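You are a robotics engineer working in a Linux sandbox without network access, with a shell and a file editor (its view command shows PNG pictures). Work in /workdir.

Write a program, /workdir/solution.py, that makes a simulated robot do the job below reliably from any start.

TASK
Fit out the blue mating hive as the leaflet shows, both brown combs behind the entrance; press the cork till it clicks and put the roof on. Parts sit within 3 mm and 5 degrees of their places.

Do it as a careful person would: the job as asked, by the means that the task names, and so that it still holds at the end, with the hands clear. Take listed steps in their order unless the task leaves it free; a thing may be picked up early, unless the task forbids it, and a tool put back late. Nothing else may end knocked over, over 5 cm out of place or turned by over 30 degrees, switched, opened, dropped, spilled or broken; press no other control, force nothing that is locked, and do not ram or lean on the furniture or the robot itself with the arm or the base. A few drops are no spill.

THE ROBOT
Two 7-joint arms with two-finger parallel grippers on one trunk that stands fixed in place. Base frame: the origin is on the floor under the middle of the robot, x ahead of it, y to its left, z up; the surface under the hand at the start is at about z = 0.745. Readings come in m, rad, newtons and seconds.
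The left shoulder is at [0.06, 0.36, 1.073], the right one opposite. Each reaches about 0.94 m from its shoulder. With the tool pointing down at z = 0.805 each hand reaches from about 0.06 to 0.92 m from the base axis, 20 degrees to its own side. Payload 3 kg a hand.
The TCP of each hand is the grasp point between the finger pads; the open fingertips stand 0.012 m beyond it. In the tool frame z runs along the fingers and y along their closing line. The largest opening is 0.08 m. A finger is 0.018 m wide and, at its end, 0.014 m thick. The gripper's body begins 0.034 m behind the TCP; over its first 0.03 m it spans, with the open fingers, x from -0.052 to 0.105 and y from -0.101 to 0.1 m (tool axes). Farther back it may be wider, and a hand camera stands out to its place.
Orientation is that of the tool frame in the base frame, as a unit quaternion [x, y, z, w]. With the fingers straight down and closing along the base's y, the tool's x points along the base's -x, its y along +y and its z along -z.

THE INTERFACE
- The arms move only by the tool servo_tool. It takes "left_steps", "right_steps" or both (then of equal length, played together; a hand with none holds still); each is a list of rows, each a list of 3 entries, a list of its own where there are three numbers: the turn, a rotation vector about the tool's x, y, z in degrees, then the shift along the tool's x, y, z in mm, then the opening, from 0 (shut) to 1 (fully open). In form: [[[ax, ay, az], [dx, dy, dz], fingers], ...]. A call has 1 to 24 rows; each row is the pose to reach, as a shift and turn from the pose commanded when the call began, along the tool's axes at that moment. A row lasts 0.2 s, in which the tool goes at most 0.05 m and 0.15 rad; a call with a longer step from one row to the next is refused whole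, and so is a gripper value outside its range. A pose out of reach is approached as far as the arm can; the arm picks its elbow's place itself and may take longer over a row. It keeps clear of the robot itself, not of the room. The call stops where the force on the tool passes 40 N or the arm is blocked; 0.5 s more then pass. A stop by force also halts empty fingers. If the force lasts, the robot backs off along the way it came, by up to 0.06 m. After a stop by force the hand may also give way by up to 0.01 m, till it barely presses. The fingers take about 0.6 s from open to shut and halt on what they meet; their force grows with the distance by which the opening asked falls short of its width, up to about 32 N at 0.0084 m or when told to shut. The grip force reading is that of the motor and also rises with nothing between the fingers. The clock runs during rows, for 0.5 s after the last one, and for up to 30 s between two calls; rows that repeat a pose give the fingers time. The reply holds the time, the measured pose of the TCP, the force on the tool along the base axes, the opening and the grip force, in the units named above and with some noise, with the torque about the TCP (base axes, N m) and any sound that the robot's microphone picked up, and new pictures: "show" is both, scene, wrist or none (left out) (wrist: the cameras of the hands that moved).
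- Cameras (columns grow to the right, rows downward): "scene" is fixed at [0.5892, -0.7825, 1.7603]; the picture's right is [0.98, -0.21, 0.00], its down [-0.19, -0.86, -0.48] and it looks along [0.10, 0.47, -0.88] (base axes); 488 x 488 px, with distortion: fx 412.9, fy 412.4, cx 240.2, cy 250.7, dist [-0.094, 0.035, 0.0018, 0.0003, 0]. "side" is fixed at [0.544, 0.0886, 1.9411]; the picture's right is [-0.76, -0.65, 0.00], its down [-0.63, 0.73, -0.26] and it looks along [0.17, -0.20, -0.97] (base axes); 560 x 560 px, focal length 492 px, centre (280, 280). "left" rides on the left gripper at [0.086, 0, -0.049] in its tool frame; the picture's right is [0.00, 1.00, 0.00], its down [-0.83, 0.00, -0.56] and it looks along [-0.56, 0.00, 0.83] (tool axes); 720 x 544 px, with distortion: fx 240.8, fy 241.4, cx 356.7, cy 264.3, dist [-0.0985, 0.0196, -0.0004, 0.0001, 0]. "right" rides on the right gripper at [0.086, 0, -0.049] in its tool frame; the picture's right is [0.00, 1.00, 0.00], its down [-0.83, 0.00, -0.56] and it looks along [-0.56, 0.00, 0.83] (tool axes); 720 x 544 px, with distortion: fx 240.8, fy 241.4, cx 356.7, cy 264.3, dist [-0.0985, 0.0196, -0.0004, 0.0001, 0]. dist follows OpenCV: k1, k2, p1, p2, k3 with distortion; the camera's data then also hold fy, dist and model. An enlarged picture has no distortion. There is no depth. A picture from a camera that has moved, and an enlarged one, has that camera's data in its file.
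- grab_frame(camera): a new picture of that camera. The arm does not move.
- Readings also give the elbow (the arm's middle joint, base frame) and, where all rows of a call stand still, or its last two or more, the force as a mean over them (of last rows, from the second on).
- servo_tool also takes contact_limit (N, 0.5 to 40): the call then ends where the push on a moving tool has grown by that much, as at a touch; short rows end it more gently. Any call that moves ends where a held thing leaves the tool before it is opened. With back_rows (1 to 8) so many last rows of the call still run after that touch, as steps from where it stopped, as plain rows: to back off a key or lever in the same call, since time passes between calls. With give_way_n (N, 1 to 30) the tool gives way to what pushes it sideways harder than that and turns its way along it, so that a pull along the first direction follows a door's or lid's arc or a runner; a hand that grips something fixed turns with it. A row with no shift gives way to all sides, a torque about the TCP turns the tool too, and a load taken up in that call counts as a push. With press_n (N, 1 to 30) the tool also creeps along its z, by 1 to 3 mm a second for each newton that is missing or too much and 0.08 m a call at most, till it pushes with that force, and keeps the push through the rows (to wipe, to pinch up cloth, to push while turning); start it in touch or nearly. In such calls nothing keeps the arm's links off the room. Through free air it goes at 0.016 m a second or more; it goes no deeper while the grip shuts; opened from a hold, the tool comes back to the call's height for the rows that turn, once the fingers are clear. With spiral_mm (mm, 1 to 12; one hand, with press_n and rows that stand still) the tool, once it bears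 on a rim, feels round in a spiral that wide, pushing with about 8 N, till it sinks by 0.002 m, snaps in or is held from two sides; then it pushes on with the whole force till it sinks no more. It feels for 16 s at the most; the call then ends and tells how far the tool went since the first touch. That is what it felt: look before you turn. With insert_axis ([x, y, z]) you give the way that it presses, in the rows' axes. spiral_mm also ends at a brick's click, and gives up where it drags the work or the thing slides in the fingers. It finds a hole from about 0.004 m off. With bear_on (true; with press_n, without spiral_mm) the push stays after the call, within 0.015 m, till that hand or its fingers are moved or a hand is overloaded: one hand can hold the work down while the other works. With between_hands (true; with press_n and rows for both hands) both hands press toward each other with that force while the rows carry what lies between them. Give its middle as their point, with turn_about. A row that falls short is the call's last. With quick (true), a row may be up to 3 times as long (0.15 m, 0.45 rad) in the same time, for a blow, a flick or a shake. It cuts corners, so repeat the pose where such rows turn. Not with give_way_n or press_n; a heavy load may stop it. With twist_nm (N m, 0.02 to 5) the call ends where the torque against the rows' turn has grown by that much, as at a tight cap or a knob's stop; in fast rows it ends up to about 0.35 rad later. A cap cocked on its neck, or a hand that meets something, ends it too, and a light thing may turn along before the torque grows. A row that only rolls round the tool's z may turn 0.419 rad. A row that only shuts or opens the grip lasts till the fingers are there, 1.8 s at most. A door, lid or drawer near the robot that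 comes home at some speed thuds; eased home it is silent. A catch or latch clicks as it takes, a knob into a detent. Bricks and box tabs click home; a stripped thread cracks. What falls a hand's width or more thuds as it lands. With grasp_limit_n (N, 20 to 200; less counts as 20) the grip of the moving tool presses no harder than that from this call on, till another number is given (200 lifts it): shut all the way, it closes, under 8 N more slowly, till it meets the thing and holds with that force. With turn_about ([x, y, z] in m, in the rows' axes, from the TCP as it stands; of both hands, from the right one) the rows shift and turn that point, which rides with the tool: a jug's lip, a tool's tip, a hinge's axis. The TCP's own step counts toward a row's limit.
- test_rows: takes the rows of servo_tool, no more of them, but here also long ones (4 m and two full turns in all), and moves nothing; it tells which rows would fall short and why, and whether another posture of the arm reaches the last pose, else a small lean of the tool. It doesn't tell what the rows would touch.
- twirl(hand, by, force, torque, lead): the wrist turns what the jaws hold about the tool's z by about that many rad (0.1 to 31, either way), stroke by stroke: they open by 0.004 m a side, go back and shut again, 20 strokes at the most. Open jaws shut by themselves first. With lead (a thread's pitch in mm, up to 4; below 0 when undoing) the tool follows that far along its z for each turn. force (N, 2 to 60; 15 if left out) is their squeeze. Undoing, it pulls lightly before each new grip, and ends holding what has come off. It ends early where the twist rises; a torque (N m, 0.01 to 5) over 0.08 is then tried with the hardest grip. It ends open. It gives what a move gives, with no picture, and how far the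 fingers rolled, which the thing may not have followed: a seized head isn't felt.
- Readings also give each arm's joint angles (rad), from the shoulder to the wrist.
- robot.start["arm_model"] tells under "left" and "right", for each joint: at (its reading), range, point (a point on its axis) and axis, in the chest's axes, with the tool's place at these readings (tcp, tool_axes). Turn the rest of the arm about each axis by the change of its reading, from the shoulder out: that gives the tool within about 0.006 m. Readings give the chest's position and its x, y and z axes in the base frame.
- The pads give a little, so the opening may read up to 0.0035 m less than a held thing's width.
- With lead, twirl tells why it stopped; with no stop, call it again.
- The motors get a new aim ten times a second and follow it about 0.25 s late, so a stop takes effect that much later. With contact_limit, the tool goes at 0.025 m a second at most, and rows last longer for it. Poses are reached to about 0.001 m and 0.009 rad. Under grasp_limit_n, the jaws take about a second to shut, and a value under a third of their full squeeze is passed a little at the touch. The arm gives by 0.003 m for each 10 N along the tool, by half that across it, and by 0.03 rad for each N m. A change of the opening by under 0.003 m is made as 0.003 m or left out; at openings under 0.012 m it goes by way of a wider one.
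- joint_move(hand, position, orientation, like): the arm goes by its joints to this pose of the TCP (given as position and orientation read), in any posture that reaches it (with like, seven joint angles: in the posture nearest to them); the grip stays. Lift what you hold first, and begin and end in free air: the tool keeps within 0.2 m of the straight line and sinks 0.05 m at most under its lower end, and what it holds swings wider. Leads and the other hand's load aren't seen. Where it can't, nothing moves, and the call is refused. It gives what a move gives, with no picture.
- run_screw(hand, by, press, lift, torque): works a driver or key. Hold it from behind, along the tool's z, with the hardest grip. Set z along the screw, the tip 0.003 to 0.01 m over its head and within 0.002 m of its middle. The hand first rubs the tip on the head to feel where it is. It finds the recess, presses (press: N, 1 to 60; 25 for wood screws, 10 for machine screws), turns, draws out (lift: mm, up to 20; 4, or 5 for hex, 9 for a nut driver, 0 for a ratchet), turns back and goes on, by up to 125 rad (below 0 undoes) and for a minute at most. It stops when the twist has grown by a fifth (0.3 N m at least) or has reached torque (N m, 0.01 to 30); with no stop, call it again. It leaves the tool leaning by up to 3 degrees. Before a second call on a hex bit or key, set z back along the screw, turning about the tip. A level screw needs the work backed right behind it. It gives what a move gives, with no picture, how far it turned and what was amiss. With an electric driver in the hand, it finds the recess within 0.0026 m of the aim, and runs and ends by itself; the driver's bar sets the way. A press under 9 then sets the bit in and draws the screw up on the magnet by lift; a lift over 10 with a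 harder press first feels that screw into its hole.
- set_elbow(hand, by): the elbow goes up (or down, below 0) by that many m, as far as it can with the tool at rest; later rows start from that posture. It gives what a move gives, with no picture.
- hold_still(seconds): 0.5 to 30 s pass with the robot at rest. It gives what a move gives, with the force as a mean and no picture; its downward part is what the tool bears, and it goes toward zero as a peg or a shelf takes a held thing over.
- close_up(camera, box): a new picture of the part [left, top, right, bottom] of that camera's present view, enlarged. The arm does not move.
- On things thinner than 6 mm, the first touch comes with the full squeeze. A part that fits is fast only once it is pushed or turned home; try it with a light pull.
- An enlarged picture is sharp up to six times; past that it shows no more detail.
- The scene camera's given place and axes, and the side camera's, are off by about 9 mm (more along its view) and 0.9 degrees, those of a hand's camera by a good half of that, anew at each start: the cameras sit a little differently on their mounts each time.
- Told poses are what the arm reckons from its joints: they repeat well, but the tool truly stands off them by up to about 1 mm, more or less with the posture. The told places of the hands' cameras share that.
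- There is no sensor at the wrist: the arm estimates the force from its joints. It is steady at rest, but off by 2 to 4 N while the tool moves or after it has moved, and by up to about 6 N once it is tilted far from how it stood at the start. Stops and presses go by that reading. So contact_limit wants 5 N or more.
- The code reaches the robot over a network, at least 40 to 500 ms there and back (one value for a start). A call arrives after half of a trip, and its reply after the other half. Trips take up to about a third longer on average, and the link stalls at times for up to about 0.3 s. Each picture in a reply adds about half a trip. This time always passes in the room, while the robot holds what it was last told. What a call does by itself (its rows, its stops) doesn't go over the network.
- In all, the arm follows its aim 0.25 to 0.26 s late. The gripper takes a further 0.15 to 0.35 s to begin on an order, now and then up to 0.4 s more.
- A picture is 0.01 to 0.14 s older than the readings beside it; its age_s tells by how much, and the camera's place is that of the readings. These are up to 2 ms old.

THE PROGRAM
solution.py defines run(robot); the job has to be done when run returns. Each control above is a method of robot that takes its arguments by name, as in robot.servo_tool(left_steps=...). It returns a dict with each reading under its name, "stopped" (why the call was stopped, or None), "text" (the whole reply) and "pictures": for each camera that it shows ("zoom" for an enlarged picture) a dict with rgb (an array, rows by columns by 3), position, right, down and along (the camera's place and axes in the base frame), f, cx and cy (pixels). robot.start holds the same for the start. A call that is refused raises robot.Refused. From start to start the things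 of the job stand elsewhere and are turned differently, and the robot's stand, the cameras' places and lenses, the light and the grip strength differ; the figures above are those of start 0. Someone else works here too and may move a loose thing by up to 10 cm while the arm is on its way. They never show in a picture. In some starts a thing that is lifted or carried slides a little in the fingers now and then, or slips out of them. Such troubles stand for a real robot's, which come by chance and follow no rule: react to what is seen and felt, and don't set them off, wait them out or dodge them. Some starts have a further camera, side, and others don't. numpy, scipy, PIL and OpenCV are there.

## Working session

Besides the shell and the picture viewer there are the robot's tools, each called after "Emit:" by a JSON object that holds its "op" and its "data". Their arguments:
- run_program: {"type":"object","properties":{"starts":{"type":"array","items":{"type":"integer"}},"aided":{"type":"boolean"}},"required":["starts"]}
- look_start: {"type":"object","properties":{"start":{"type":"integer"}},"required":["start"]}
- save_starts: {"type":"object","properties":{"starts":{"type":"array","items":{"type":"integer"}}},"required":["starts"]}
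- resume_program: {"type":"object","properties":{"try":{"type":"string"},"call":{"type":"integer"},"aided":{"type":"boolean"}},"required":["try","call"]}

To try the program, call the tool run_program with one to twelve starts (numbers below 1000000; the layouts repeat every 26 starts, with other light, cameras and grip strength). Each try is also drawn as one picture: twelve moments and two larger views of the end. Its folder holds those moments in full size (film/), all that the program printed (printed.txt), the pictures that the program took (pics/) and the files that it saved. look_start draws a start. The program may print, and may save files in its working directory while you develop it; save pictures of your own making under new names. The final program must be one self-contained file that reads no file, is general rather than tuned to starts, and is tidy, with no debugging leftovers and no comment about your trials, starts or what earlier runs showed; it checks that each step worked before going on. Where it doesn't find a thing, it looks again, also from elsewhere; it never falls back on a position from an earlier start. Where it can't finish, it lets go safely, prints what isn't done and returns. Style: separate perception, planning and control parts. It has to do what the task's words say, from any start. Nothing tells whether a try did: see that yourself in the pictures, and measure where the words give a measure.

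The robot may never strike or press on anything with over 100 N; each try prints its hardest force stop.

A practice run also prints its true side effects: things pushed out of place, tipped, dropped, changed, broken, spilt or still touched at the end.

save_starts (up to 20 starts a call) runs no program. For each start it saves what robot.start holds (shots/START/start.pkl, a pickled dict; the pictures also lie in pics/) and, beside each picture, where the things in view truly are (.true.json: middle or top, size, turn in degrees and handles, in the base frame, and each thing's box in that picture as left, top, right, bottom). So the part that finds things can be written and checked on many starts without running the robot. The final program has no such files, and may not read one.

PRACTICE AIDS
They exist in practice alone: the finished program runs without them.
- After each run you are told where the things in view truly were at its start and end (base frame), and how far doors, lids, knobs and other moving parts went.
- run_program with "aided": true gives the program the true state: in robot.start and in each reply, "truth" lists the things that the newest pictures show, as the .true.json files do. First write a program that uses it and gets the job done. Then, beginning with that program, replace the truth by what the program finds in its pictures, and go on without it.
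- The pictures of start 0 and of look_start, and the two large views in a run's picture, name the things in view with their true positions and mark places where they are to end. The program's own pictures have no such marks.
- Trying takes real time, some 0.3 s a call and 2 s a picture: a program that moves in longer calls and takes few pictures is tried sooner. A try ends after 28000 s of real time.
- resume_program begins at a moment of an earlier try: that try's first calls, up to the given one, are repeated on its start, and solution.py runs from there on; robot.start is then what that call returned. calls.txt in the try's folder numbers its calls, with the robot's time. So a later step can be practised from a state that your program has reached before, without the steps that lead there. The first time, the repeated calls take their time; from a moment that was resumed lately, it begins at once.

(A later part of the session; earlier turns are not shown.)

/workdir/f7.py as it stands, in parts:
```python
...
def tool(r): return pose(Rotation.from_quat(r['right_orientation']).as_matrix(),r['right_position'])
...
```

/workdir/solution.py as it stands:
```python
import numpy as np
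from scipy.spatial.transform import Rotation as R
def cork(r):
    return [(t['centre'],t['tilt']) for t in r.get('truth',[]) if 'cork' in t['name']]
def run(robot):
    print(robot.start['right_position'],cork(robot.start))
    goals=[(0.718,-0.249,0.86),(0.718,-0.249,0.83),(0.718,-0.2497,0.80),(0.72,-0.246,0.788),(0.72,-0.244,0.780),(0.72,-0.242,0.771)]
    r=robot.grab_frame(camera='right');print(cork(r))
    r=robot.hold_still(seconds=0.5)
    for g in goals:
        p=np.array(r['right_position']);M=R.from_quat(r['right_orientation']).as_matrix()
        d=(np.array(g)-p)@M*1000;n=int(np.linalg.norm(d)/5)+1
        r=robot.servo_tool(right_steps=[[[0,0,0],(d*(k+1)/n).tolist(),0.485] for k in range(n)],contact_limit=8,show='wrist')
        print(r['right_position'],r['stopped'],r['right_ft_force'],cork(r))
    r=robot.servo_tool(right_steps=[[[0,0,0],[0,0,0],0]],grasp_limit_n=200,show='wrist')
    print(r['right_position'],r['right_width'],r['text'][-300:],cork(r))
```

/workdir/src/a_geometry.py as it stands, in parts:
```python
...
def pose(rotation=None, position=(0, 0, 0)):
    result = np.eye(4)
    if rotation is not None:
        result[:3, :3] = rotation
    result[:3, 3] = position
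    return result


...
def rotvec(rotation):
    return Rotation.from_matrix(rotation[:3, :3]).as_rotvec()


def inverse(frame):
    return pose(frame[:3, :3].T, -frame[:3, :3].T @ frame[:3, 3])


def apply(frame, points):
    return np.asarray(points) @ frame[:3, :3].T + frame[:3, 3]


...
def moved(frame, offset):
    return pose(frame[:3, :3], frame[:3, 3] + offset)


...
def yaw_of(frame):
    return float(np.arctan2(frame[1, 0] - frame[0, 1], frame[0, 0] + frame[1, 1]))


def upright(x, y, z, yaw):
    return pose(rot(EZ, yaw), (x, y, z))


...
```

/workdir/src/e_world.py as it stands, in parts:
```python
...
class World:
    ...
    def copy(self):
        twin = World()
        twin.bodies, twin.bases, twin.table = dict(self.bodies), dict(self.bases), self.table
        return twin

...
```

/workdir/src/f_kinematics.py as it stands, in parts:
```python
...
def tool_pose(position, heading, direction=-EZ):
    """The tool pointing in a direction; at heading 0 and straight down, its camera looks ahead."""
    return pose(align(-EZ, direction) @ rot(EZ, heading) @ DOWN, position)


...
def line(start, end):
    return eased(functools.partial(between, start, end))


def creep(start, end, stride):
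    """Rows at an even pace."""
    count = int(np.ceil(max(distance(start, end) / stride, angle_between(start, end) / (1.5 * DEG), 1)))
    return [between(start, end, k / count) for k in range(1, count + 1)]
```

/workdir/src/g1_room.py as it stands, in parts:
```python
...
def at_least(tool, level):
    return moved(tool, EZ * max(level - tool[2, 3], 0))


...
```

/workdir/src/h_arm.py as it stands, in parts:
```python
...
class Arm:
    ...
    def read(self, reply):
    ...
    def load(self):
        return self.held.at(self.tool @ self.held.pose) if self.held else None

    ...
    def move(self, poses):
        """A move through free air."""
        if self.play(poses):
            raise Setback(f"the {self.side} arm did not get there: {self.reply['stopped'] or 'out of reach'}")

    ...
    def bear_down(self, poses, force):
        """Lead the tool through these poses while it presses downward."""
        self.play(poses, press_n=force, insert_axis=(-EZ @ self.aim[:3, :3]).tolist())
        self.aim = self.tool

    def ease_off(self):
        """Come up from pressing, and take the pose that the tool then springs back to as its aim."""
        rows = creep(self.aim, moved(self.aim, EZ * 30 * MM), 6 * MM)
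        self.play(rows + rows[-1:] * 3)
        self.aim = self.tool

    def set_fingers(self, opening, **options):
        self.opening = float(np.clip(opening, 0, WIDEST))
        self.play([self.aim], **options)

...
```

```bash
cd /workdir && for r in 010 011 012 013 017 018 019; do echo == $r; grep -E "fondant|feeder" runs/$r*/printed.txt | grep -E "SEAT|from_table|load" | cut -c1-200; grep -A8 "=== fondant" runs/$r*/printed.txt | grep from_table | cut -c1-150;  grep -A22 "=== fondant" runs/$r*/printed.txt | grep "insert ->" | head -1| cut -c1-150; done; python3 - <<'E'
import json,glob
t=json.load(open('shots/0/pics/000_scene.true.json')) if glob.glob('shots/0/pics/000_scene.true.json') else None
print(str(t)[:1500])
E
```

```text
== 010
[48 248s] load feeder 0.53/2002 [0.7 0.5 0.7] [-0.2  0.5 -0.2]  true[-1.2 -0.3 -0.9] tilt 1/0
[50 258s] load feeder 0.49/2046 [-0.1  0.3  0.2] [-0.1  0.   0.1]  true[-1.2 -0.6 -0.9] tilt 1/0
[61 309s] SEAT feeder 0.40/4706 off 3.1mm 2.8deg [ 0.6 -4.8  1.4] [-2.8  0.1  0.1]  true[0.9 0.4 0.8] tilt 3/0
[70 341s] load feeder 0.57/1964 [ 2.4 -0.   0.6] [-0.   1.2  0.1]  true[-0.9  0.1 -0.7] tilt 1/2
[72 350s] load feeder 0.53/2050 [ 0.1 -0.1  0.1] [ 0.   0.1 -0. ]  true[-0.1 -0.1 -1. ] tilt 1/0
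[82 386s] SEAT feeder 0.38/4631 off 3.1mm 3.9deg [-0.1 -5.3  1.9] [-3.8  0.3  0.3]  true[1.7 0.  1.2] tilt 4/0
[91 426s] load feeder 0.56/1978 [1.9 0.1 0.6] [-0.1  1.7 -0. ]  true[-0.2  0.2 -0.3] tilt 2/2
[93 437s] load feeder 0.52/2028 [ 0.1 -0.2  0.1] [0.1 0.1 0. ]  true[-0.4 -0.3 -1.1] tilt 1/1
[103 471s] SEAT feeder 0.34/4616 off 3.2mm 3.9deg [-0.  -5.3  2.1] [-3.9  0.4  0. ]  true[2.6 0.  1.5] tilt 4/0
[111 492s] load feeder 0.55/2008 [ 2.4 -0.2  1.1] [-0.1  1.5 -0.1]  true[-0.3 -0.8 -0.8] tilt 2/2
[113 500s] load feeder 0.53/2027 [ 0.1 -0.1 -0. ] [ 0.1  0.  -0.1]  true[-0.5 -0.9 -0.9] tilt 1/1
[123 539s] SEAT feeder 0.36/4708 off 3.1mm 3.8deg [ 0.7 -5.   2. ] [-3.7  0.4  0.5]  true[ 1.5 -0.3  1.3] tilt 4/0
[132 568s] load feeder 0.55/1927 [1.8 0.2 0.5] [-0.1  1.3  0.1]  true[-0.4 -0.2 -1.2] tilt 1/2
[134 576s] load feeder 0.52/1992 [ 0.  -0.3  0.2] [ 0.2  0.1 -0.1]  true[ 0.  -0.8 -0.9] tilt 1/1
[144 609s] SEAT feeder 0.29/4622 off 3.4mm 4.4deg [ 0.9 -6.   1.7] [-4.4  0.4  0.1]  true[ 2.8 -0.1  1.1] tilt 4/0
[165 674s] load feeder 0.53/2007 [1.9 0.1 0.4] [-0.2  1.5 -0.1]  true[ 0.1 -0.6 -1.2] tilt 2/2
[167 683s] load feeder 0.53/1974 [ 0.3 -0.2  0.1] [0.2 0.2 0.2]  true[-0.2 -0.  -0.5] tilt 1/1
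[177 715s] SEAT feeder 0.37/4636 off 3.1mm 4.2deg [-0.2 -5.4  2.1] [-4.2  0.5  0.2]  true[2.3 0.  1.3] tilt 4/0
[185 740s] load feeder 0.52/1999 [3.  0.  0.2] [-0.1  1.7 -0.1]  true[ 0.1 -0.4 -0.6] tilt 2/2
[187 748s] load feeder 0.50/2039 [ 0.1 -0.1  0.2] [ 0.1  0.2 -0. ]  true[-0.5 -0.9 -0.7] tilt 1/1
[197 784s] SEAT feeder 0.35/4758 off 3.0mm 3.3deg [ 1.  -4.8  1.7] [-3.3 -0.3  0.4]  true[1.5 0.6 1.2] tilt 3/0
== 011
[34 202s] load feeder 0.55/1306 [-0.4 -0.1  0. ] [ 0.  -0.4  0.1]  true[-0.9 -0.6 -0.1] tilt 1/0
[40 234s] SEAT feeder 0.39/1244 off 0.5mm 0.5deg [ 0.3  0.5 -0. ] [ 0.  -0.  -0.5]  true[-0.4 -0.3 -0.2] tilt 0/0
[44 245s] SEAT feeder 0.42/3944 off 0.6mm 0.6deg [0.4 0.4 0.1] [-0.1  0.  -0.6]  true[-0.3 -0.1 -0.3] tilt 0/0
[44 245s] from_table -> r c=6.3 w=36 tcp=[0, 0, 63] lean=2 hd=2 to feeder lean=0 hd=-2
[52 284s] load fondant 0.35/1194 [ 0.5 -0.2 -0.7] [-0.   0.3 -0.2]  true[ 0.5 -0.6 -0.7] tilt 1/1
[60 325s] load fondant 0.31/1185 [ 0.1  0.  -0.1] [ 0.1  0.2 -0.2]  true[ 0.1 -0.8 -0.7] tilt 1/1
[65 346s] SEAT fondant 0.18/938 off 2.5mm 0.4deg [-1.9  1.6 -0.1] [0.  0.  0.4]  true[-0.5  2.  -1.2] tilt 1/0
[69 358s] SEAT fondant 0.25/2800 off 4.7mm 3.9deg [-6.  -0.1 -2.7] [-0.   3.8  0.7]  true[ 1.1 -0.7 -4.2] tilt 4/0
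[44 245s] from_table -> r c=6.3 w=36 tcp=[0, 0, 63] lean=2 hd=2 to feeder lean=0 hd=-2
[62 338s] insert -> True above seat [-0.4  0.4 39. ] [-0.3  0.1 -0. ] F [ 1.8 -0.1 -1.5]
== 012
[35 209s] load feeder 0.46/532 [ 0.5  0.2 -0.7] [-0.1 -0.2  0.2]  true[-1.4 -0.   0.1] tilt 1/0
[41 235s] SEAT feeder 0.35/299 off 0.8mm 0.3deg [ 0.2 -0.8 -0. ] [ 0.   0.  -0.3]  true[-0.6 -0.4 -0.2] tilt 0/0
[41 235s] from_table -> r c=6.3 w=36 tcp=[0, 0, 63] lean=2 hd=1 to feeder lean=0 hd=-2
[50 268s] load fondant 0.68/410 [1.  0.6 1.1] [-0.   1.8  0.4]  true[-1.7  0.4  0.3] tilt 2/2
[55 286s] SEAT fondant 0.06/159 off 1.4mm 0.5deg [-1.3 -0.3  0. ] [ 0.  -0.   0.5]  true[ 5.1  1.4 -1.2] tilt 0/0
[41 235s] from_table -> r c=6.3 w=36 tcp=[0, 0, 63] lean=2 hd=1 to feeder lean=0 hd=-2
[52 278s] insert -> True above seat [ 0.4 -0.5 37.2] [-0.1  0.  -0.4] F [ 1.7 -0.5 -2.6]
== 013
== 017
[35 223s] load feeder 0.62/548 [-1.2 -0.1  1.4] [-0.2  0.1 -0.2]  true[0.4 0.1 0.6] tilt 1/1
== 018
[51 280s] load feeder 0.65/584 [ 0.1  0.  -1.2] [-0.1 -0.2 -0. ]  true[ 0.1 -0.2 -0.3] tilt 1/0
[57 300s] SEAT feeder 0.50/283 off 0.5mm 0.1deg [ 0.1 -0.5 -0. ] [ 0.  -0.   0.1]  true[ 0.4  0.2 -0.5] tilt 0/0
[61 314s] from_table -> r c=8.5 w=36 tcp=[0, 1, 63] lean=15 hd=3 to feeder lean=15 hd=85
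[70 353s] load fondant 0.65/390 [-2.6  0.2  2.5] [-0.6 -0.8 -1. ]  true[-0.1  0.7  0.1] tilt 1/0
[75 372s] SEAT fondant 0.38/139 off 1.8mm 0.5deg [-1.5  1.  -0. ] [-0.   0.   0.5]  true[-0.   1.1 -1.5] tilt 0/0
[61 314s] from_table -> r c=8.5 w=36 tcp=[0, 1, 63] lean=15 hd=3 to feeder lean=15 hd=85
[72 364s] insert -> True above seat [-0.6  0.8 38.8] [-0.2  0.3  0.1] F [ 0.4 -1.7 -2.3]
== 019
[47 228s] load feeder 0.60/554 [ 0.1  0.  -0.1] [-0.1 -0.2  0.1]  true[-0.4  0.8 -0.4] tilt 1/1
[53 251s] SEAT feeder 0.50/300 off 0.4mm 1.0deg [-0.   0.4 -0. ] [-0.  -0.  -0.1]  true[ 0.2  0.6 -0.7] tilt 1/0
[53 252s] from_table -> r c=6.8 w=36 tcp=[0, 0, 63] lean=1 hd=24 to feeder lean=1 hd=-3
[62 285s] load fondant 0.59/473 [-0.5  0.4  0.8] [-0.1  0.9  0.7]  true[-0.7  0.7 -0.1] tilt 1/1
[67 303s] SEAT fondant 0.03/166 off 0.5mm 1.8deg [ 0.4  0.3 -0. ] [ 0.  -0.  -0.4]  true[ 6.2 -4.3 -1.4] tilt 1/0
[53 252s] from_table -> r c=6.8 w=36 tcp=[0, 0, 63] lean=1 hd=24 to feeder lean=1 hd=-3
[64 297s] insert -> True above seat [-1.1 -0.3 38.5] [ 0.1 -0.2 -0.2] F [ 0.   0.7 -0.5]
{'time_s': 0.0, 'things': [{'name': 'mating hive body', 'centre': [0.718, -0.041, 0.795], 'size': [0.238, 0.145, 0.1], 'yaw': 115.0, 'tilt': 0, 'foot_top_z': [0.745, 0.845], 'box': [184, 141, 267, 232]}, {'name': 'yellow foundation frame', 'centre': [0.807, -0.416, 0.804], 'size': [0.018, 0.107, 0.078], 'yaw': -87.0, 'tilt': 0, 'foot_top_z': [0.765, 0.843], 'box': [273, 276, 316, 302]}, {'name': 'brown comb frame', 'centre': [0.815, -0.545, 0.804], 'size': [0.018, 0.107, 0.078], 'yaw': -87.0, 'tilt': 0, 'foot_top_z': [0.765, 0.843], 'box': [290, 325, 336, 350]}, {'name': 'brown comb frame', 'centre': [0.805, -0.373, 0.804], 'size': [0.018, 0.107, 0.078], 'yaw': -87.0, 'tilt': 0, 'foot_top_z': [0.765, 0.843], 'box':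 [267, 261, 310, 287]}, {'name': 'yellow foundation frame', 'centre': [0.81, -0.459, 0.804], 'size': [0.018, 0.107, 0.078], 'yaw': -87.0, 'tilt': 0, 'foot_top_z': [0.765, 0.843], 'box': [278, 292, 323, 317]}, {'name': 'yellow foundation frame', 'centre': [0.812, -0.502, 0.804], 'size': [0.018, 0.107, 0.078], 'yaw': -87.0, 'tilt': 0, 'foot_top_z': [0.765, 0.843], 'box': [284, 308, 329, 333]}, {'name': 'queen excluder', 'centre': [0.802, -0.32, 0.799], 'size': [0.004, 0.094, 0.084], 'yaw': -87.0, 'tilt': 0, 'foot_top_z': [0.757, 0.841], 'box': [263, 247, 300, 267]}, {'name': 'hive feeder', 'centre': [0.663, -0.651, 0.77], 'size': [0.05, 0.093, 0.084], 'yaw': 127.0, 'tilt': 90, 'foot_top_z': [0.745, 0.795], 'box': [234, 375, 286, 427]}, {'name': 'bee fondant', 'centre'
```

View /workdir/start0/pics/000_side.png

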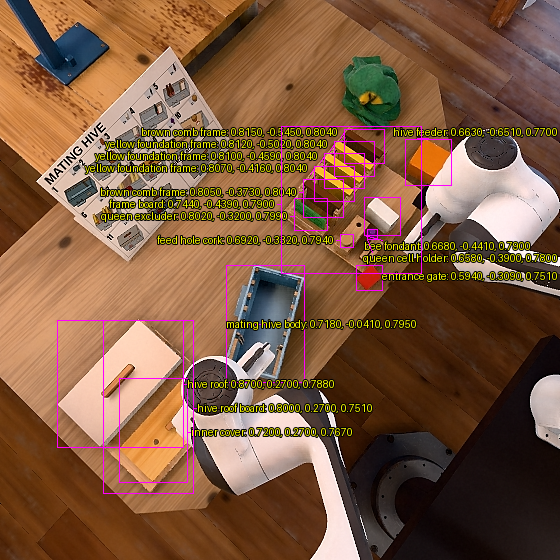

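```bash
cd /workdir && cat build.py && cat > t_drop.py <<'E'
def run(robot):
    arm=Arm(robot,'right')
    def tr(r=None):
        r=r or robot.grab_frame(camera='right')
        t=[t for t in r['truth'] if 'fondant' in t['name']]
        return (np.array(t[0]['centre']),t[0]['yaw'],t[0]['tilt']) if t else None
    c,yaw,_=tr(robot.start);home=c.copy()
    hd=(yaw+90+90)%180-90
    trials=[(15,38,[9]),(15,38,[3]),(7,30,[9]),(7,30,[3]),(15,38,[30]),(15,38,[-1,2,5])]*4
    for depth,h,steps in trials:
        hd2=hd+((yaw+90-hd+90)%180-90)
        g=tool_pose(c+EZ*(33+11.8-depth)*MM,hd2*DEG)
        arm.opening=46*MM
        arm.move(line(arm.aim,at_least(arm.aim,g[2,3]+0.03))+line(at_least(arm.aim,g[2,3]+0.03),moved(g,EZ*0.03))+line(moved(g,EZ*0.03),g))
        arm.set_fingers(0,grasp_limit_n=20);w=arm.width
        top=tool_pose(np.r_[home[:2],g[2,3]+h*MM],hd*DEG)
        arm.move(line(g,moved(g,EZ*h*MM))+line(moved(g,EZ*h*MM),top)+[top]*3)
        a=tr()
        for s in steps: arm.set_fingers(w+s*MM)
        robot.hold_still(seconds=0.5)
        b=tr()
        d=(b[0]-a[0])@rot(EZ,a[1]*DEG)*1000
        print(depth,h,steps,'w %.1f'%(w*1000),'->%.1f'%(arm.width*1000),'d',d.round(1),'yaw',b[1]-a[1],'tilt',a[2],b[2],flush=True)
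        c,yaw,t=b
        if t>10: break
E
python3 build.py t_drop.py
```

```text
"""python3 build.py [tail.py ...]: joins src/*.py (and development tails) into solution.py"""
import glob,sys
parts=[open(f).read().strip('\n') for f in sorted(glob.glob('/workdir/src/*.py'))+sys.argv[1:]]
text='\n\n\n'.join(parts)+'\n';compile(text,'solution.py','exec')
open('/workdir/solution.py','w').write(text);print(text.count('\n'),'lines')
2598 lines
```

Emit:
{"op": "run_program", "data": {"starts": [8], "aided": true}}

```text
start 8: the program ran to its end; ended at 11 s after 7 calls; force stops 0; side effects: none; picture: runs/021_start8/film.png
truly, at the start (base frame, m): mating hive body middle [0.832, -0.11, 0.795], turned 107.0 degrees; yellow foundation frame middle [0.845, -0.426, 0.804], turned -90.0 degrees; brown comb frame middle [0.845, -0.555, 0.804], turned -90.0 degrees; brown comb frame middle [0.845, -0.383, 0.804], turned -90.0 degrees; yellow foundation frame middle [0.845, -0.469, 0.804], turned -90.0 degrees; yellow foundation frame middle [0.845, -0.512, 0.804], turned -90.0 degrees; queen excluder middle [0.845, -0.331, 0.799], turned -90.0 degrees; hive feeder middle [0.73, -0.563, 0.799], turned 5.0 degrees; bee fondant middle [0.676, -0.46, 0.79], turned 114.0 degrees; entrance gate middle [0.632, -0.392, 0.754], turned 173.0 degrees; inner cover middle [0.738, 0.255, 0.767], turned 75.0 degrees; queen cell holder middle [0.777, -0.432, 0.766], turned -134.0 degrees; hive roof middle [0.92, 0.27, 0.788], turned -90.0 degrees; feed hole cork middle [0.735, -0.335, 0.794], turned -90.0 degrees
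truly, at the end (base frame, m): mating hive body middle [0.832, -0.11, 0.795], turned 107.0 degrees; yellow foundation frame middle [0.845, -0.426, 0.804], turned -90.0 degrees; brown comb frame middle [0.845, -0.554, 0.804], turned -90.0 degrees; brown comb frame middle [0.845, -0.383, 0.804], turned -90.0 degrees; yellow foundation frame middle [0.845, -0.469, 0.804], turned -90.0 degrees; yellow foundation frame middle [0.845, -0.512, 0.804], turned -90.0 degrees; queen excluder middle [0.845, -0.33, 0.799], turned -90.0 degrees; hive feeder middle [0.73, -0.563, 0.799], turned 5.0 degrees; bee fondant middle [0.634, -0.41, 0.779], turned 22.0 degrees; entrance gate middle [0.622, -0.356, 0.753], turned -169.0 degrees; inner cover middle [0.738, 0.255, 0.767], turned 75.0 degrees; queen cell holder middle [0.777, -0.432, 0.766], turned -134.0 degrees; hive roof middle [0.92, 0.27, 0.788], turned -90.0 degrees; feed hole cork middle [0.735, -0.335, 0.794], turned -90.0 degrees; frame board middle [0.78, -0.445, 0.79], turned -90.0 degrees; small green t-shirt middle [0.968, -0.726, 0.777], its own corners (two of the hem, then the upper outer ends) [[0.891, -0.731, 0.747], [0.961, -0.723, 0.746], [1.02, -0.82, 0.746], [0.914, -0.656, 0.746]], the middle of its top edge [1.059, -0.751, 0.747], 20% lying open
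15 38 [9] w 33.6 ->42.7 d [ 63.7  17.6 -48. ] yaw -92.0 tilt 0 90
```

```bash
cd /workdir && python3 - <<'E'
s=open('t_drop.py').read()
s=s.replace("trials=[(15,38,[9]),(15,38,[3]),(7,30,[9]),(7,30,[3]),(15,38,[30]),(15,38,[-1,2,5])]*4",
"trials=[(d,h,st) for h in (4,10,16,22,30,38) for d,st in ((15,[5]),(7,[5]),(15,[9]),(7,[30]))]")
s=s.replace("home=c.copy()","home=np.array([0.66,-0.2,0.778])")
s=s.replace("top=tool_pose(np.r_[home[:2],g[2,3]+h*MM],hd*DEG)","top=tool_pose(home+EZ*(33+11.8-depth+h)*MM,hd*DEG);up=moved(g,EZ*0.1*(c[2]>0.785)+EZ*0.02)")
s=s.replace("line(g,moved(g,EZ*h*MM))+line(moved(g,EZ*h*MM),top)","line(g,up)+line(up,at_least(top,up[2,3]))+line(at_least(top,up[2,3]),top)")
open('t_drop.py','w').write(s)
E
python3 build.py t_drop.py
```

```text
2598 lines
```

Emit:
{"op": "run_program", "data": {"starts": [8], "aided": true}}

```text
start 8: the program ran to its end; ended at 192 s after 168 calls; force stops 0; side effects: none; picture: runs/022_start8/film.png
truly, at the start (base frame, m): mating hive body middle [0.832, -0.11, 0.795], turned 107.0 degrees; yellow foundation frame middle [0.845, -0.426, 0.804], turned -90.0 degrees; brown comb frame middle [0.845, -0.555, 0.804], turned -90.0 degrees; brown comb frame middle [0.845, -0.383, 0.804], turned -90.0 degrees; yellow foundation frame middle [0.845, -0.469, 0.804], turned -90.0 degrees; yellow foundation frame middle [0.845, -0.512, 0.804], turned -90.0 degrees; queen excluder middle [0.845, -0.331, 0.799], turned -90.0 degrees; hive feeder middle [0.73, -0.563, 0.799], turned 5.0 degrees; bee fondant middle [0.676, -0.46, 0.79], turned 114.0 degrees; entrance gate middle [0.632, -0.392, 0.754], turned 173.0 degrees; inner cover middle [0.738, 0.255, 0.767], turned 75.0 degrees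; queen cell holder middle [0.777, -0.432, 0.766], turned -134.0 degrees; hive roof middle [0.92, 0.27, 0.788], turned -90.0 degrees; feed hole cork middle [0.735, -0.335, 0.794], turned -90.0 degrees
truly, at the end (base frame, m): mating hive body middle [0.832, -0.11, 0.795], turned 107.0 degrees; yellow foundation frame middle [0.845, -0.426, 0.804], turned -90.0 degrees; brown comb frame middle [0.845, -0.555, 0.804], turned -90.0 degrees; brown comb frame middle [0.845, -0.383, 0.804], turned -90.0 degrees; yellow foundation frame middle [0.845, -0.469, 0.804], turned -90.0 degrees; yellow foundation frame middle [0.845, -0.512, 0.804], turned -90.0 degrees; queen excluder middle [0.845, -0.331, 0.799], turned -90.0 degrees; hive feeder middle [0.73, -0.563, 0.799], turned 5.0 degrees; bee fondant middle [0.663, -0.193, 0.778], turned 113.0 degrees; entrance gate middle [0.632, -0.392, 0.754], turned 173.0 degrees; inner cover middle [0.738, 0.255, 0.767], turned 75.0 degrees; queen cell holder middle [0.777, -0.432, 0.766], turned -134.0 degrees; hive roof middle [0.92, 0.27, 0.788], turned -90.0 degrees; feed hole cork middle [0.735, -0.335, 0.794], turned -90.0 degrees; frame board middle [0.78, -0.445, 0.79], turned -90.0 degrees
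15 4 [5] w 33.6 ->38.6 d [ 1.3  0.5 -4. ] yaw 1.0 tilt 0 0
7 4 [5] w 33.6 ->38.6 d [-0.9  0.4 -3. ] yaw 0.0 tilt 0 0
15 4 [9] w 33.6 ->42.7 d [ 0.  0. -4.] yaw 0.0 tilt 0 0
7 4 [30] w 33.6 ->63.6 d [ 0.4  0.9 -4. ] yaw 1.0 tilt 0 0
15 10 [5] w 33.6 ->38.9 d [ -1.6  -3.7 -11. ] yaw 0.0 tilt 0 0
7 10 [5] w 33.6 ->38.6 d [ -0.9   0.4 -10. ] yaw 0.0 tilt 0 0
15 10 [9] w 33.6 ->42.7 d [  0.   0. -11.] yaw 0.0 tilt 0 0
7 10 [30] w 33.6 ->63.6 d [  0.9  -0.4 -10. ] yaw 3.0 tilt 0 0
15 16 [5] w 33.6 ->38.6 d [  0.7  -5.8 -16. ] yaw 1.0 tilt 0 0
7 16 [5] w 33.6 ->38.6 d [  0.   0. -15.] yaw 0.0 tilt 0 0
15 16 [9] w 33.6 ->42.7 d [  0.   0. -15.] yaw 0.0 tilt 0 0
7 16 [30] w 33.6 ->63.6 d [ -0.9   0.4 -16. ] yaw 1.0 tilt 0 0
15 22 [5] w 33.6 ->38.6 d [  0.4   0.9 -22. ] yaw 1.0 tilt 0 0
7 22 [5] w 33.6 ->38.6 d [ -0.2   4.5 -22. ] yaw -1.0 tilt 0 0
15 22 [9] w 33.6 ->42.7 d [  0.   0. -22.] yaw 0.0 tilt 0 0
7 22 [30] w 33.6 ->63.6 d [  0.   0. -22.] yaw 0.0 tilt 0 0
15 30 [5] w 33.6 ->38.6 d [  0.4   0.9 -29. ] yaw 0.0 tilt 0 0
7 30 [5] w 33.6 ->38.6 d [  0.   0. -30.] yaw 0.0 tilt 0 0
15 30 [9] w 33.6 ->42.7 d [  0.   0. -30.] yaw 0.0 tilt 0 0
7 30 [30] w 33.6 ->63.6 d [  0.   0. -30.] yaw 0.0 tilt 0 0
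15 38 [5] w 33.6 ->38.6 d [  0.   0. -38.] yaw 0.0 tilt 0 0
7 38 [5] w 33.6 ->38.6 d [  4.7   5.6 -37. ] yaw -1.0 tilt 0 0
15 38 [9] w 33.6 ->42.7 d [  0.9  -0.4 -38. ] yaw 1.0 tilt 0 0
7 38 [30] w 33.6 ->63.6 d [  4.8  -6.5 -38. ] yaw -1.0 tilt 0 0
```

```bash
cd /workdir && python3 - <<'E'
s=open('t_drop.py').read()
s=s.replace("trials=[(d,h,st) for h in (4,10,16,22,30,38) for d,st in ((15,[5]),(7,[5]),(15,[9]),(7,[30]))]",
"trials=[(15,38,[9],ax,an) for an in (0,0.4,-0.4,0.8,-0.8,1.5,-1.5,3,-3,0,0) for ax in (0,1)]+[(15,38,[9],0,0)]*6")
s=s.replace("for depth,h,steps in trials","for depth,h,steps,ax,an in trials")
s=s.replace("hd*DEG);up=","hd*DEG)@pose(rot(np.eye(3)[ax],an*DEG));up=")
s=s.replace("print(depth,h,steps,'w %.1f'%(w*1000),'->%.1f'%(arm.width*1000),","print(ax,an,(rotvec(arm.tool[:3,:3].T@top[:3,:3])/DEG).round(1),")
open('t_drop.py','w').write(s)
E
python3 build.py t_drop.py
```

```text
2598 lines
```

Emit:
{"op": "run_program", "data": {"starts": [8], "aided": true}}

```text
start 8: the program ran to its end; ended at 62 s after 49 calls; force stops 0; side effects: none; picture: runs/023_start8/film.png
truly, at the start (base frame, m): mating hive body middle [0.832, -0.11, 0.795], turned 107.0 degrees; yellow foundation frame middle [0.845, -0.426, 0.804], turned -90.0 degrees; brown comb frame middle [0.845, -0.555, 0.804], turned -90.0 degrees; brown comb frame middle [0.845, -0.383, 0.804], turned -90.0 degrees; yellow foundation frame middle [0.845, -0.469, 0.804], turned -90.0 degrees; yellow foundation frame middle [0.845, -0.512, 0.804], turned -90.0 degrees; queen excluder middle [0.845, -0.331, 0.799], turned -90.0 degrees; hive feeder middle [0.73, -0.563, 0.799], turned 5.0 degrees; bee fondant middle [0.676, -0.46, 0.79], turned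 114.0 degrees; entrance gate middle [0.632, -0.392, 0.754], turned 173.0 degrees; inner cover middle [0.738, 0.255, 0.767], turned 75.0 degrees; queen cell holder middle [0.777, -0.432, 0.766], turned -134.0 degrees; hive roof middle [0.92, 0.27, 0.788], turned -90.0 degrees; feed hole cork middle [0.735, -0.335, 0.794], turned -90.0 degrees
truly, at the end (base frame, m): mating hive body middle [0.832, -0.11, 0.795], turned 107.0 degrees; yellow foundation frame middle [0.845, -0.426, 0.804], turned -90.0 degrees; brown comb frame middle [0.845, -0.555, 0.804], turned -90.0 degrees; brown comb frame middle [0.845, -0.383, 0.804], turned -90.0 degrees; yellow foundation frame middle [0.845, -0.469, 0.804], turned -90.0 degrees; yellow foundation frame middle [0.845, -0.512, 0.804], turned -90.0 degrees; queen excluder middle [0.845, -0.331, 0.799], turned -90.0 degrees; hive feeder middle [0.73, -0.563, 0.799], turned 5.0 degrees; bee fondant middle [0.681, -0.247, 0.763], turned -165.0 degrees; entrance gate middle [0.632, -0.392, 0.754], turned 173.0 degrees; inner cover middle [0.738, 0.255, 0.767], turned 75.0 degrees; queen cell holder middle [0.777, -0.432, 0.766], turned -134.0 degrees; hive roof middle [0.92, 0.27, 0.788], turned -90.0 degrees; feed hole cork middle [0.735, -0.335, 0.794], turned -90.0 degrees; frame board middle [0.78, -0.445, 0.79], turned -90.0 degrees
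0 0 [-0.   0.2  0.2] d [ -1.4  -8.1 -38. ] yaw 4.0 tilt 0 0
1 0 [-0.1 -0.2  0. ] d [ 11.6  21.1 -38. ] yaw 9.0 tilt 0 0
0 0.4 [ 0.   0.  -0.2] d [ -3.6 -20.3 -37. ] yaw -4.0 tilt 0 0
1 0.4 [ 0.1 -0.2  0.3] d [ -6.6  27.  -38. ] yaw -4.0 tilt 1 0
0 -0.4 [-0.2 -0.1  0.2] d [ 11.   5. -38.] yaw 5.0 tilt 0 0
1 -0.4 [-0.2 -0.2 -0.2] d [  1.7 -18.3 -38. ] yaw 1.0 tilt 0 0
0 0.8 [ 0.1 -0.1 -0.2] d [-51.5  -0.1 -53. ] yaw -279.0 tilt 1 90
```

```bash
cd /workdir && python3 - <<'E'
import re
s=open('t_drop.py').read()
s=re.sub(r"trials=\[.*\n","trials=[(d,h+0.37*k,[9],k%2,(k%3-1)*0.5) for h,d in ((20,7),(24,7),(28,7),(32,7),(36,7),(28,15),(36,15)) for k in range(8)]\n",s)
s=s.replace("print(ax,an,(rotvec(arm.tool[:3,:3].T@top[:3,:3])/DEG).round(1),'d',d.round(1),'yaw',b[1]-a[1],'tilt',a[2],b[2],flush=True)","print('%d/%.0f:%.0f,%.0f'%(depth,-d[2],d[0],d[1]),end='  ',flush=True)")
open('t_drop.py','w').write(s)
E
python3 build.py t_drop.py
```

```text
2598 lines
```

Emit:
{"op": "run_program", "data": {"starts": [8], "aided": true}}

```text
start 8: the program ran to its end; ended at 68 s after 56 calls; force stops 0; side effects: none; picture: runs/024_start8/film.png
truly, at the start (base frame, m): mating hive body middle [0.832, -0.11, 0.795], turned 107.0 degrees; yellow foundation frame middle [0.845, -0.426, 0.804], turned -90.0 degrees; brown comb frame middle [0.845, -0.555, 0.804], turned -90.0 degrees; brown comb frame middle [0.845, -0.383, 0.804], turned -90.0 degrees; yellow foundation frame middle [0.845, -0.469, 0.804], turned -90.0 degrees; yellow foundation frame middle [0.845, -0.512, 0.804], turned -90.0 degrees; queen excluder middle [0.845, -0.331, 0.799], turned -90.0 degrees; hive feeder middle [0.73, -0.563, 0.799], turned 5.0 degrees; bee fondant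 middle [0.676, -0.46, 0.79], turned 114.0 degrees; entrance gate middle [0.632, -0.392, 0.754], turned 173.0 degrees; inner cover middle [0.738, 0.255, 0.767], turned 75.0 degrees; queen cell holder middle [0.777, -0.432, 0.766], turned -134.0 degrees; hive roof middle [0.92, 0.27, 0.788], turned -90.0 degrees; feed hole cork middle [0.735, -0.335, 0.794], turned -90.0 degrees
truly, at the end (base frame, m): mating hive body middle [0.832, -0.11, 0.795], turned 107.0 degrees; yellow foundation frame middle [0.845, -0.426, 0.804], turned -90.0 degrees; brown comb frame middle [0.845, -0.555, 0.804], turned -90.0 degrees; brown comb frame middle [0.845, -0.383, 0.804], turned -90.0 degrees; yellow foundation frame middle [0.845, -0.469, 0.804], turned -90.0 degrees; yellow foundation frame middle [0.845, -0.512, 0.804], turned -90.0 degrees; queen excluder middle [0.845, -0.331, 0.799], turned -90.0 degrees; hive feeder middle [0.73, -0.563, 0.799], turned 5.0 degrees; bee fondant middle [0.642, -0.156, 0.763], turned 151.0 degrees; entrance gate middle [0.632, -0.392, 0.754], turned 173.0 degrees; inner cover middle [0.738, 0.255, 0.767], turned 75.0 degrees; queen cell holder middle [0.777, -0.432, 0.766], turned -134.0 degrees; hive roof middle [0.92, 0.27, 0.788], turned -90.0 degrees; feed hole cork middle [0.735, -0.335, 0.794], turned -90.0 degrees; frame board middle [0.78, -0.445, 0.79], turned -90.0 degrees
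7/19:4,-9  7/20:-1,0  7/21:-2,2  7/21:-9,-16  7/21:-1,0  7/22:2,15  7/22:5,3  7/38:48,-1
```

```bash
cd /workdir && python3 - <<'E'
from PIL import Image
import glob
fs=glob.glob('runs/019*/o067_sfondant.jpg')+glob.glob('runs/018*/o075_sfondant.jpg')+glob.glob('runs/012*/o055_sfondant.jpg')+glob.glob('runs/011*/o065_sfondant.jpg')
ims=[Image.open(f) for f in fs];print([i.size for i in ims])
W=Image.new('RGB',(1200,906))
for k,i in enumerate(ims): W.paste(i.resize((600,453)),(600*(k%2),453*(k//2)))
W.save('v/m.jpg',quality=88)
E
```

```text
[(720, 546), (720, 546), (720, 546), (720, 546)]
```

View /workdir/v/m.jpg

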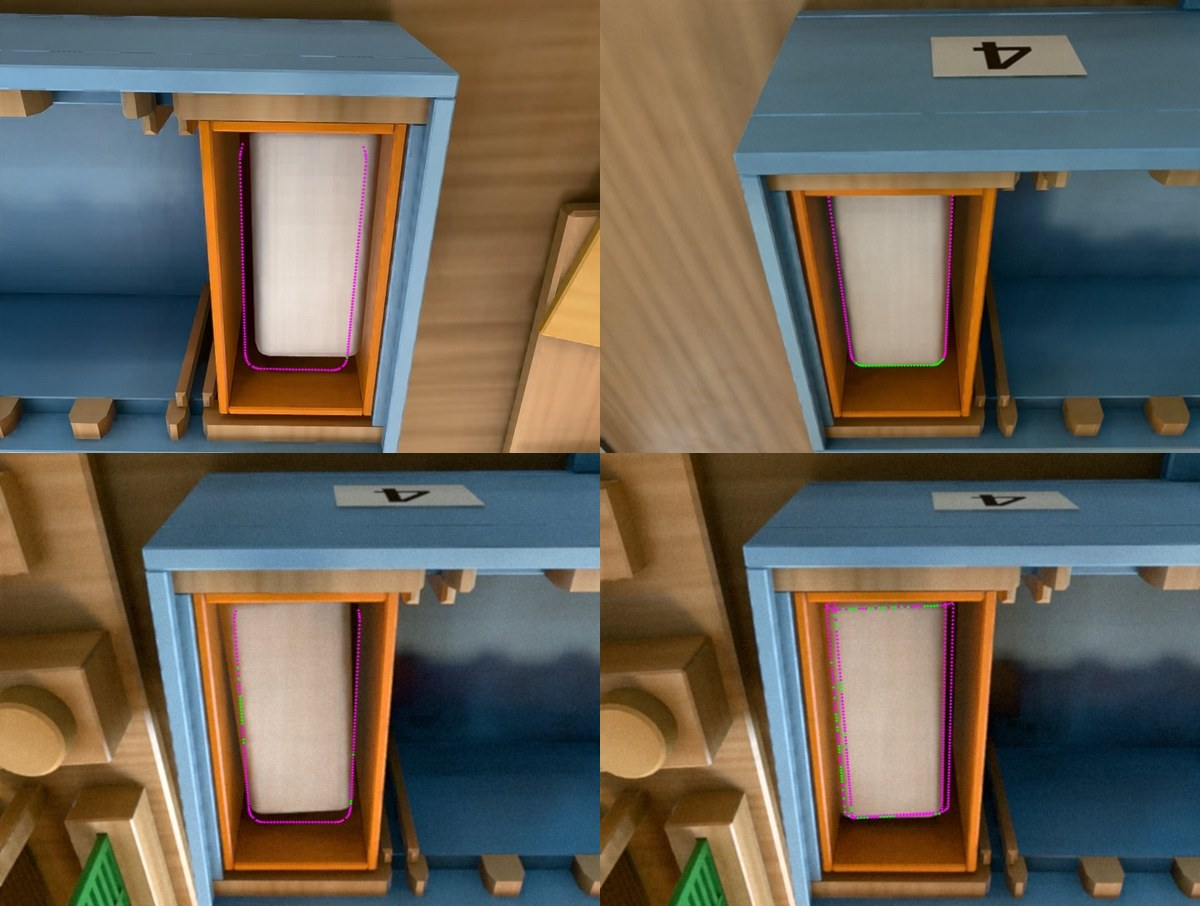

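```bash
cd /workdir && cat > t_nudge.py <<'E'
import pickle
def run(robot):
    st=dict(robot.start);s0=pickle.load(open('/workdir/shots/8/start.pkl','rb')) if False else None
    class A(Arm):
        def __init__(s,robot,side):
            s.robot,s.side=robot,side;s.clicked=s.wound_up=False;s.read(robot.hold_still(seconds=0.5));s.aim=s.tool;s.held=None;s.opening=0
    arm=A(robot,'right')
    def tr():
        r=robot.grab_frame(camera='right');g=lambda n:[t for t in r['truth'] if n in t['name']][0]
        f,b=g('fondant'),g('feeder');F=upright(*b['centre'],b['yaw']*DEG)
        return F,apply(inverse(F),np.array(f['centre']))*1000,(f['yaw']-b['yaw']+90)%180-90,f['tilt']
    F,d,y,t=tr();print('start',d.round(1),y,t,flush=True)
    hd=(yaw_of(F)/DEG+90)%180-90
    for force,goal in ((5,(0,0)),(5,(0,0)),(8,(0,0)),(8,(0,0)),(8,(3,3)),(8,(0,0)),(5,(-3,0)),(5,(0,0)),(12,(3,0)),(12,(0,0)),(4,(0,3)),(4,(0,0))):
        way=np.r_[goal-d[:2],0]
        spot=np.r_[d[:2]-np.sign(way[:2])*(abs(way[:2])>1)*(4,0),d[2]+33]
        tool=tool_pose(apply(F,spot*MM)+EZ*11.8*MM,(hd+0)*DEG)
        arm.move(line(arm.aim,moved(tool,EZ*0.04))+line(moved(tool,EZ*0.04),moved(tool,EZ*3*MM)))
        arm.bear_down([arm.aim]*6,force);p0=arm.tool.copy()
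        rows=creep(arm.aim,moved(arm.aim,F[:3,:3]@way*MM*1.0),1*MM);arm.bear_down(rows+rows[-1:]*2,force)
        f=arm.force@F[:3,:3];mv=(arm.tool[:3,3]-p0[:3,3])@F[:3,:3]*1000
        arm.ease_off();arm.move(line(arm.aim,moved(arm.aim,EZ*0.04)))
        F,d,y,t=tr();print(force,'way',way[:2].round(1),'tool',mv.round(1),'F',f.round(1),'->',d.round(1),y,t,flush=True)
E
python3 build.py t_nudge.py
```

```text
2596 lines
```

Emit:
{"op": "resume_program", "data": {"try": "019_start8", "call": 67, "aided": true}}

```text
start 8: the program ran to its end; ended at 286 s after 74 calls; force stops 0; side effects: none; picture: runs/025_start8/film.png
truly, at the start (base frame, m): mating hive body middle [0.832, -0.11, 0.795], turned 107.0 degrees; yellow foundation frame middle [0.845, -0.426, 0.804], turned -90.0 degrees; brown comb frame middle [0.845, -0.555, 0.804], turned -90.0 degrees; brown comb frame middle [0.845, -0.383, 0.804], turned -90.0 degrees; yellow foundation frame middle [0.845, -0.469, 0.804], turned -90.0 degrees; yellow foundation frame middle [0.845, -0.512, 0.804], turned -90.0 degrees; queen excluder middle [0.845, -0.331, 0.799], turned -90.0 degrees; hive feeder middle [0.73, -0.563, 0.799], turned 5.0 degrees; bee fondant middle [0.676, -0.46, 0.79], turned 114.0 degrees; entrance gate middle [0.632, -0.392, 0.754], turned 173.0 degrees; inner cover middle [0.738, 0.255, 0.767], turned 75.0 degrees; queen cell holder middle [0.777, -0.432, 0.766], turned -134.0 degrees; hive roof middle [0.92, 0.27, 0.788], turned -90.0 degrees; feed hole cork middle [0.735, -0.335, 0.794], turned -90.0 degrees
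truly, at the end (base frame, m): mating hive body middle [0.702, -0.061, 0.795], turned 87.0 degrees; yellow foundation frame middle [0.845, -0.426, 0.804], turned -90.0 degrees; brown comb frame middle [0.845, -0.555, 0.804], turned -90.0 degrees; brown comb frame middle [0.845, -0.383, 0.804], turned -90.0 degrees; yellow foundation frame middle [0.845, -0.469, 0.804], turned -90.0 degrees; yellow foundation frame middle [0.845, -0.512, 0.804], turned -90.0 degrees; queen excluder middle [0.845, -0.331, 0.799], turned -90.0 degrees; hive feeder middle [0.693, 0.026, 0.795], turned -93.0 degrees; bee fondant middle [0.693, 0.025, 0.79], turned 87.0 degrees; entrance gate middle [0.632, -0.392, 0.754], turned 173.0 degrees; inner cover middle [0.738, 0.255, 0.767], turned 75.0 degrees; queen cell holder middle [0.777, -0.432, 0.766], turned -134.0 degrees; hive roof middle [0.92, 0.27, 0.788], turned -90.0 degrees; feed hole cork middle [0.735, -0.335, 0.794], turned -90.0 degrees; hive roof board middle [0.85, 0.27, 0.751], turned -90.0 degrees
start [-4.8 -4.3 -5. ] 0.0 0
5 way [4.8 4.3] tool [ 4.6  4.5 -0.4] F [-3.2 -2.9  4.3] -> [ 1.   0.1 -5. ] 0.0 0
5 way [-1.  -0.1] tool [0. 0. 0.] F [ 0.1 -1.2  4.9] -> [ 0.  0. -5.] 0.0 0
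8 way [0. 0.] tool [-0.1  0.1 -0.4] F [ 2.4 -2.   7.7] -> [-0.1  1.  -5. ] 0.0 0
8 way [ 0.1 -1. ] tool [-0.1 -0.6  0.1] F [-0.2 -0.   7.4] -> [ 0.1 -1.  -5. ] 0.0 0
8 way [2.9 4. ] tool [ 1.7  3.2 -0.4] F [-2.3 -2.9  7.1] -> [ 2.8  3.2 -5. ] 0.0 0
8 way [-2.8 -3.2] tool [-2.4 -1.9 -0.5] F [1.5 0.3 8.5] -> [ 0.  0. -5.] 0.0 0
5 way [-3.  0.] tool [-3.1 -0.5 -0.4] F [1.8 0.3 4.4] -> [-2.  -0.1 -5. ] 0.0 0
5 way [2.  0.1] tool [ 2.   0.1 -0.3] F [-2.2 -0.   4.1] -> [ 0.  0. -5.] 0.0 0
12 way [3. 0.] tool [ 1.6 -0.1  0.1] F [-2.4 -1.  11.5] -> [ 1.   0.1 -5. ] 0.0 0
12 way [-1.  -0.1] tool [-0.3  0.4 -0.1] F [ 1.6 -1.1 11.6] -> [ 1.   0.1 -5. ] 0.0 0
4 way [-1.   2.9] tool [-1.1  2.8 -0.5] F [-0.3 -1.4  3.2] -> [-0.1  2.  -5. ] 0.0 0
4 way [ 0.1 -2. ] tool [ 0.4 -1.7 -0.9] F [-0.2  0.1  3.2] -> [ 1.   0.1 -5. ] 0.0 0
```

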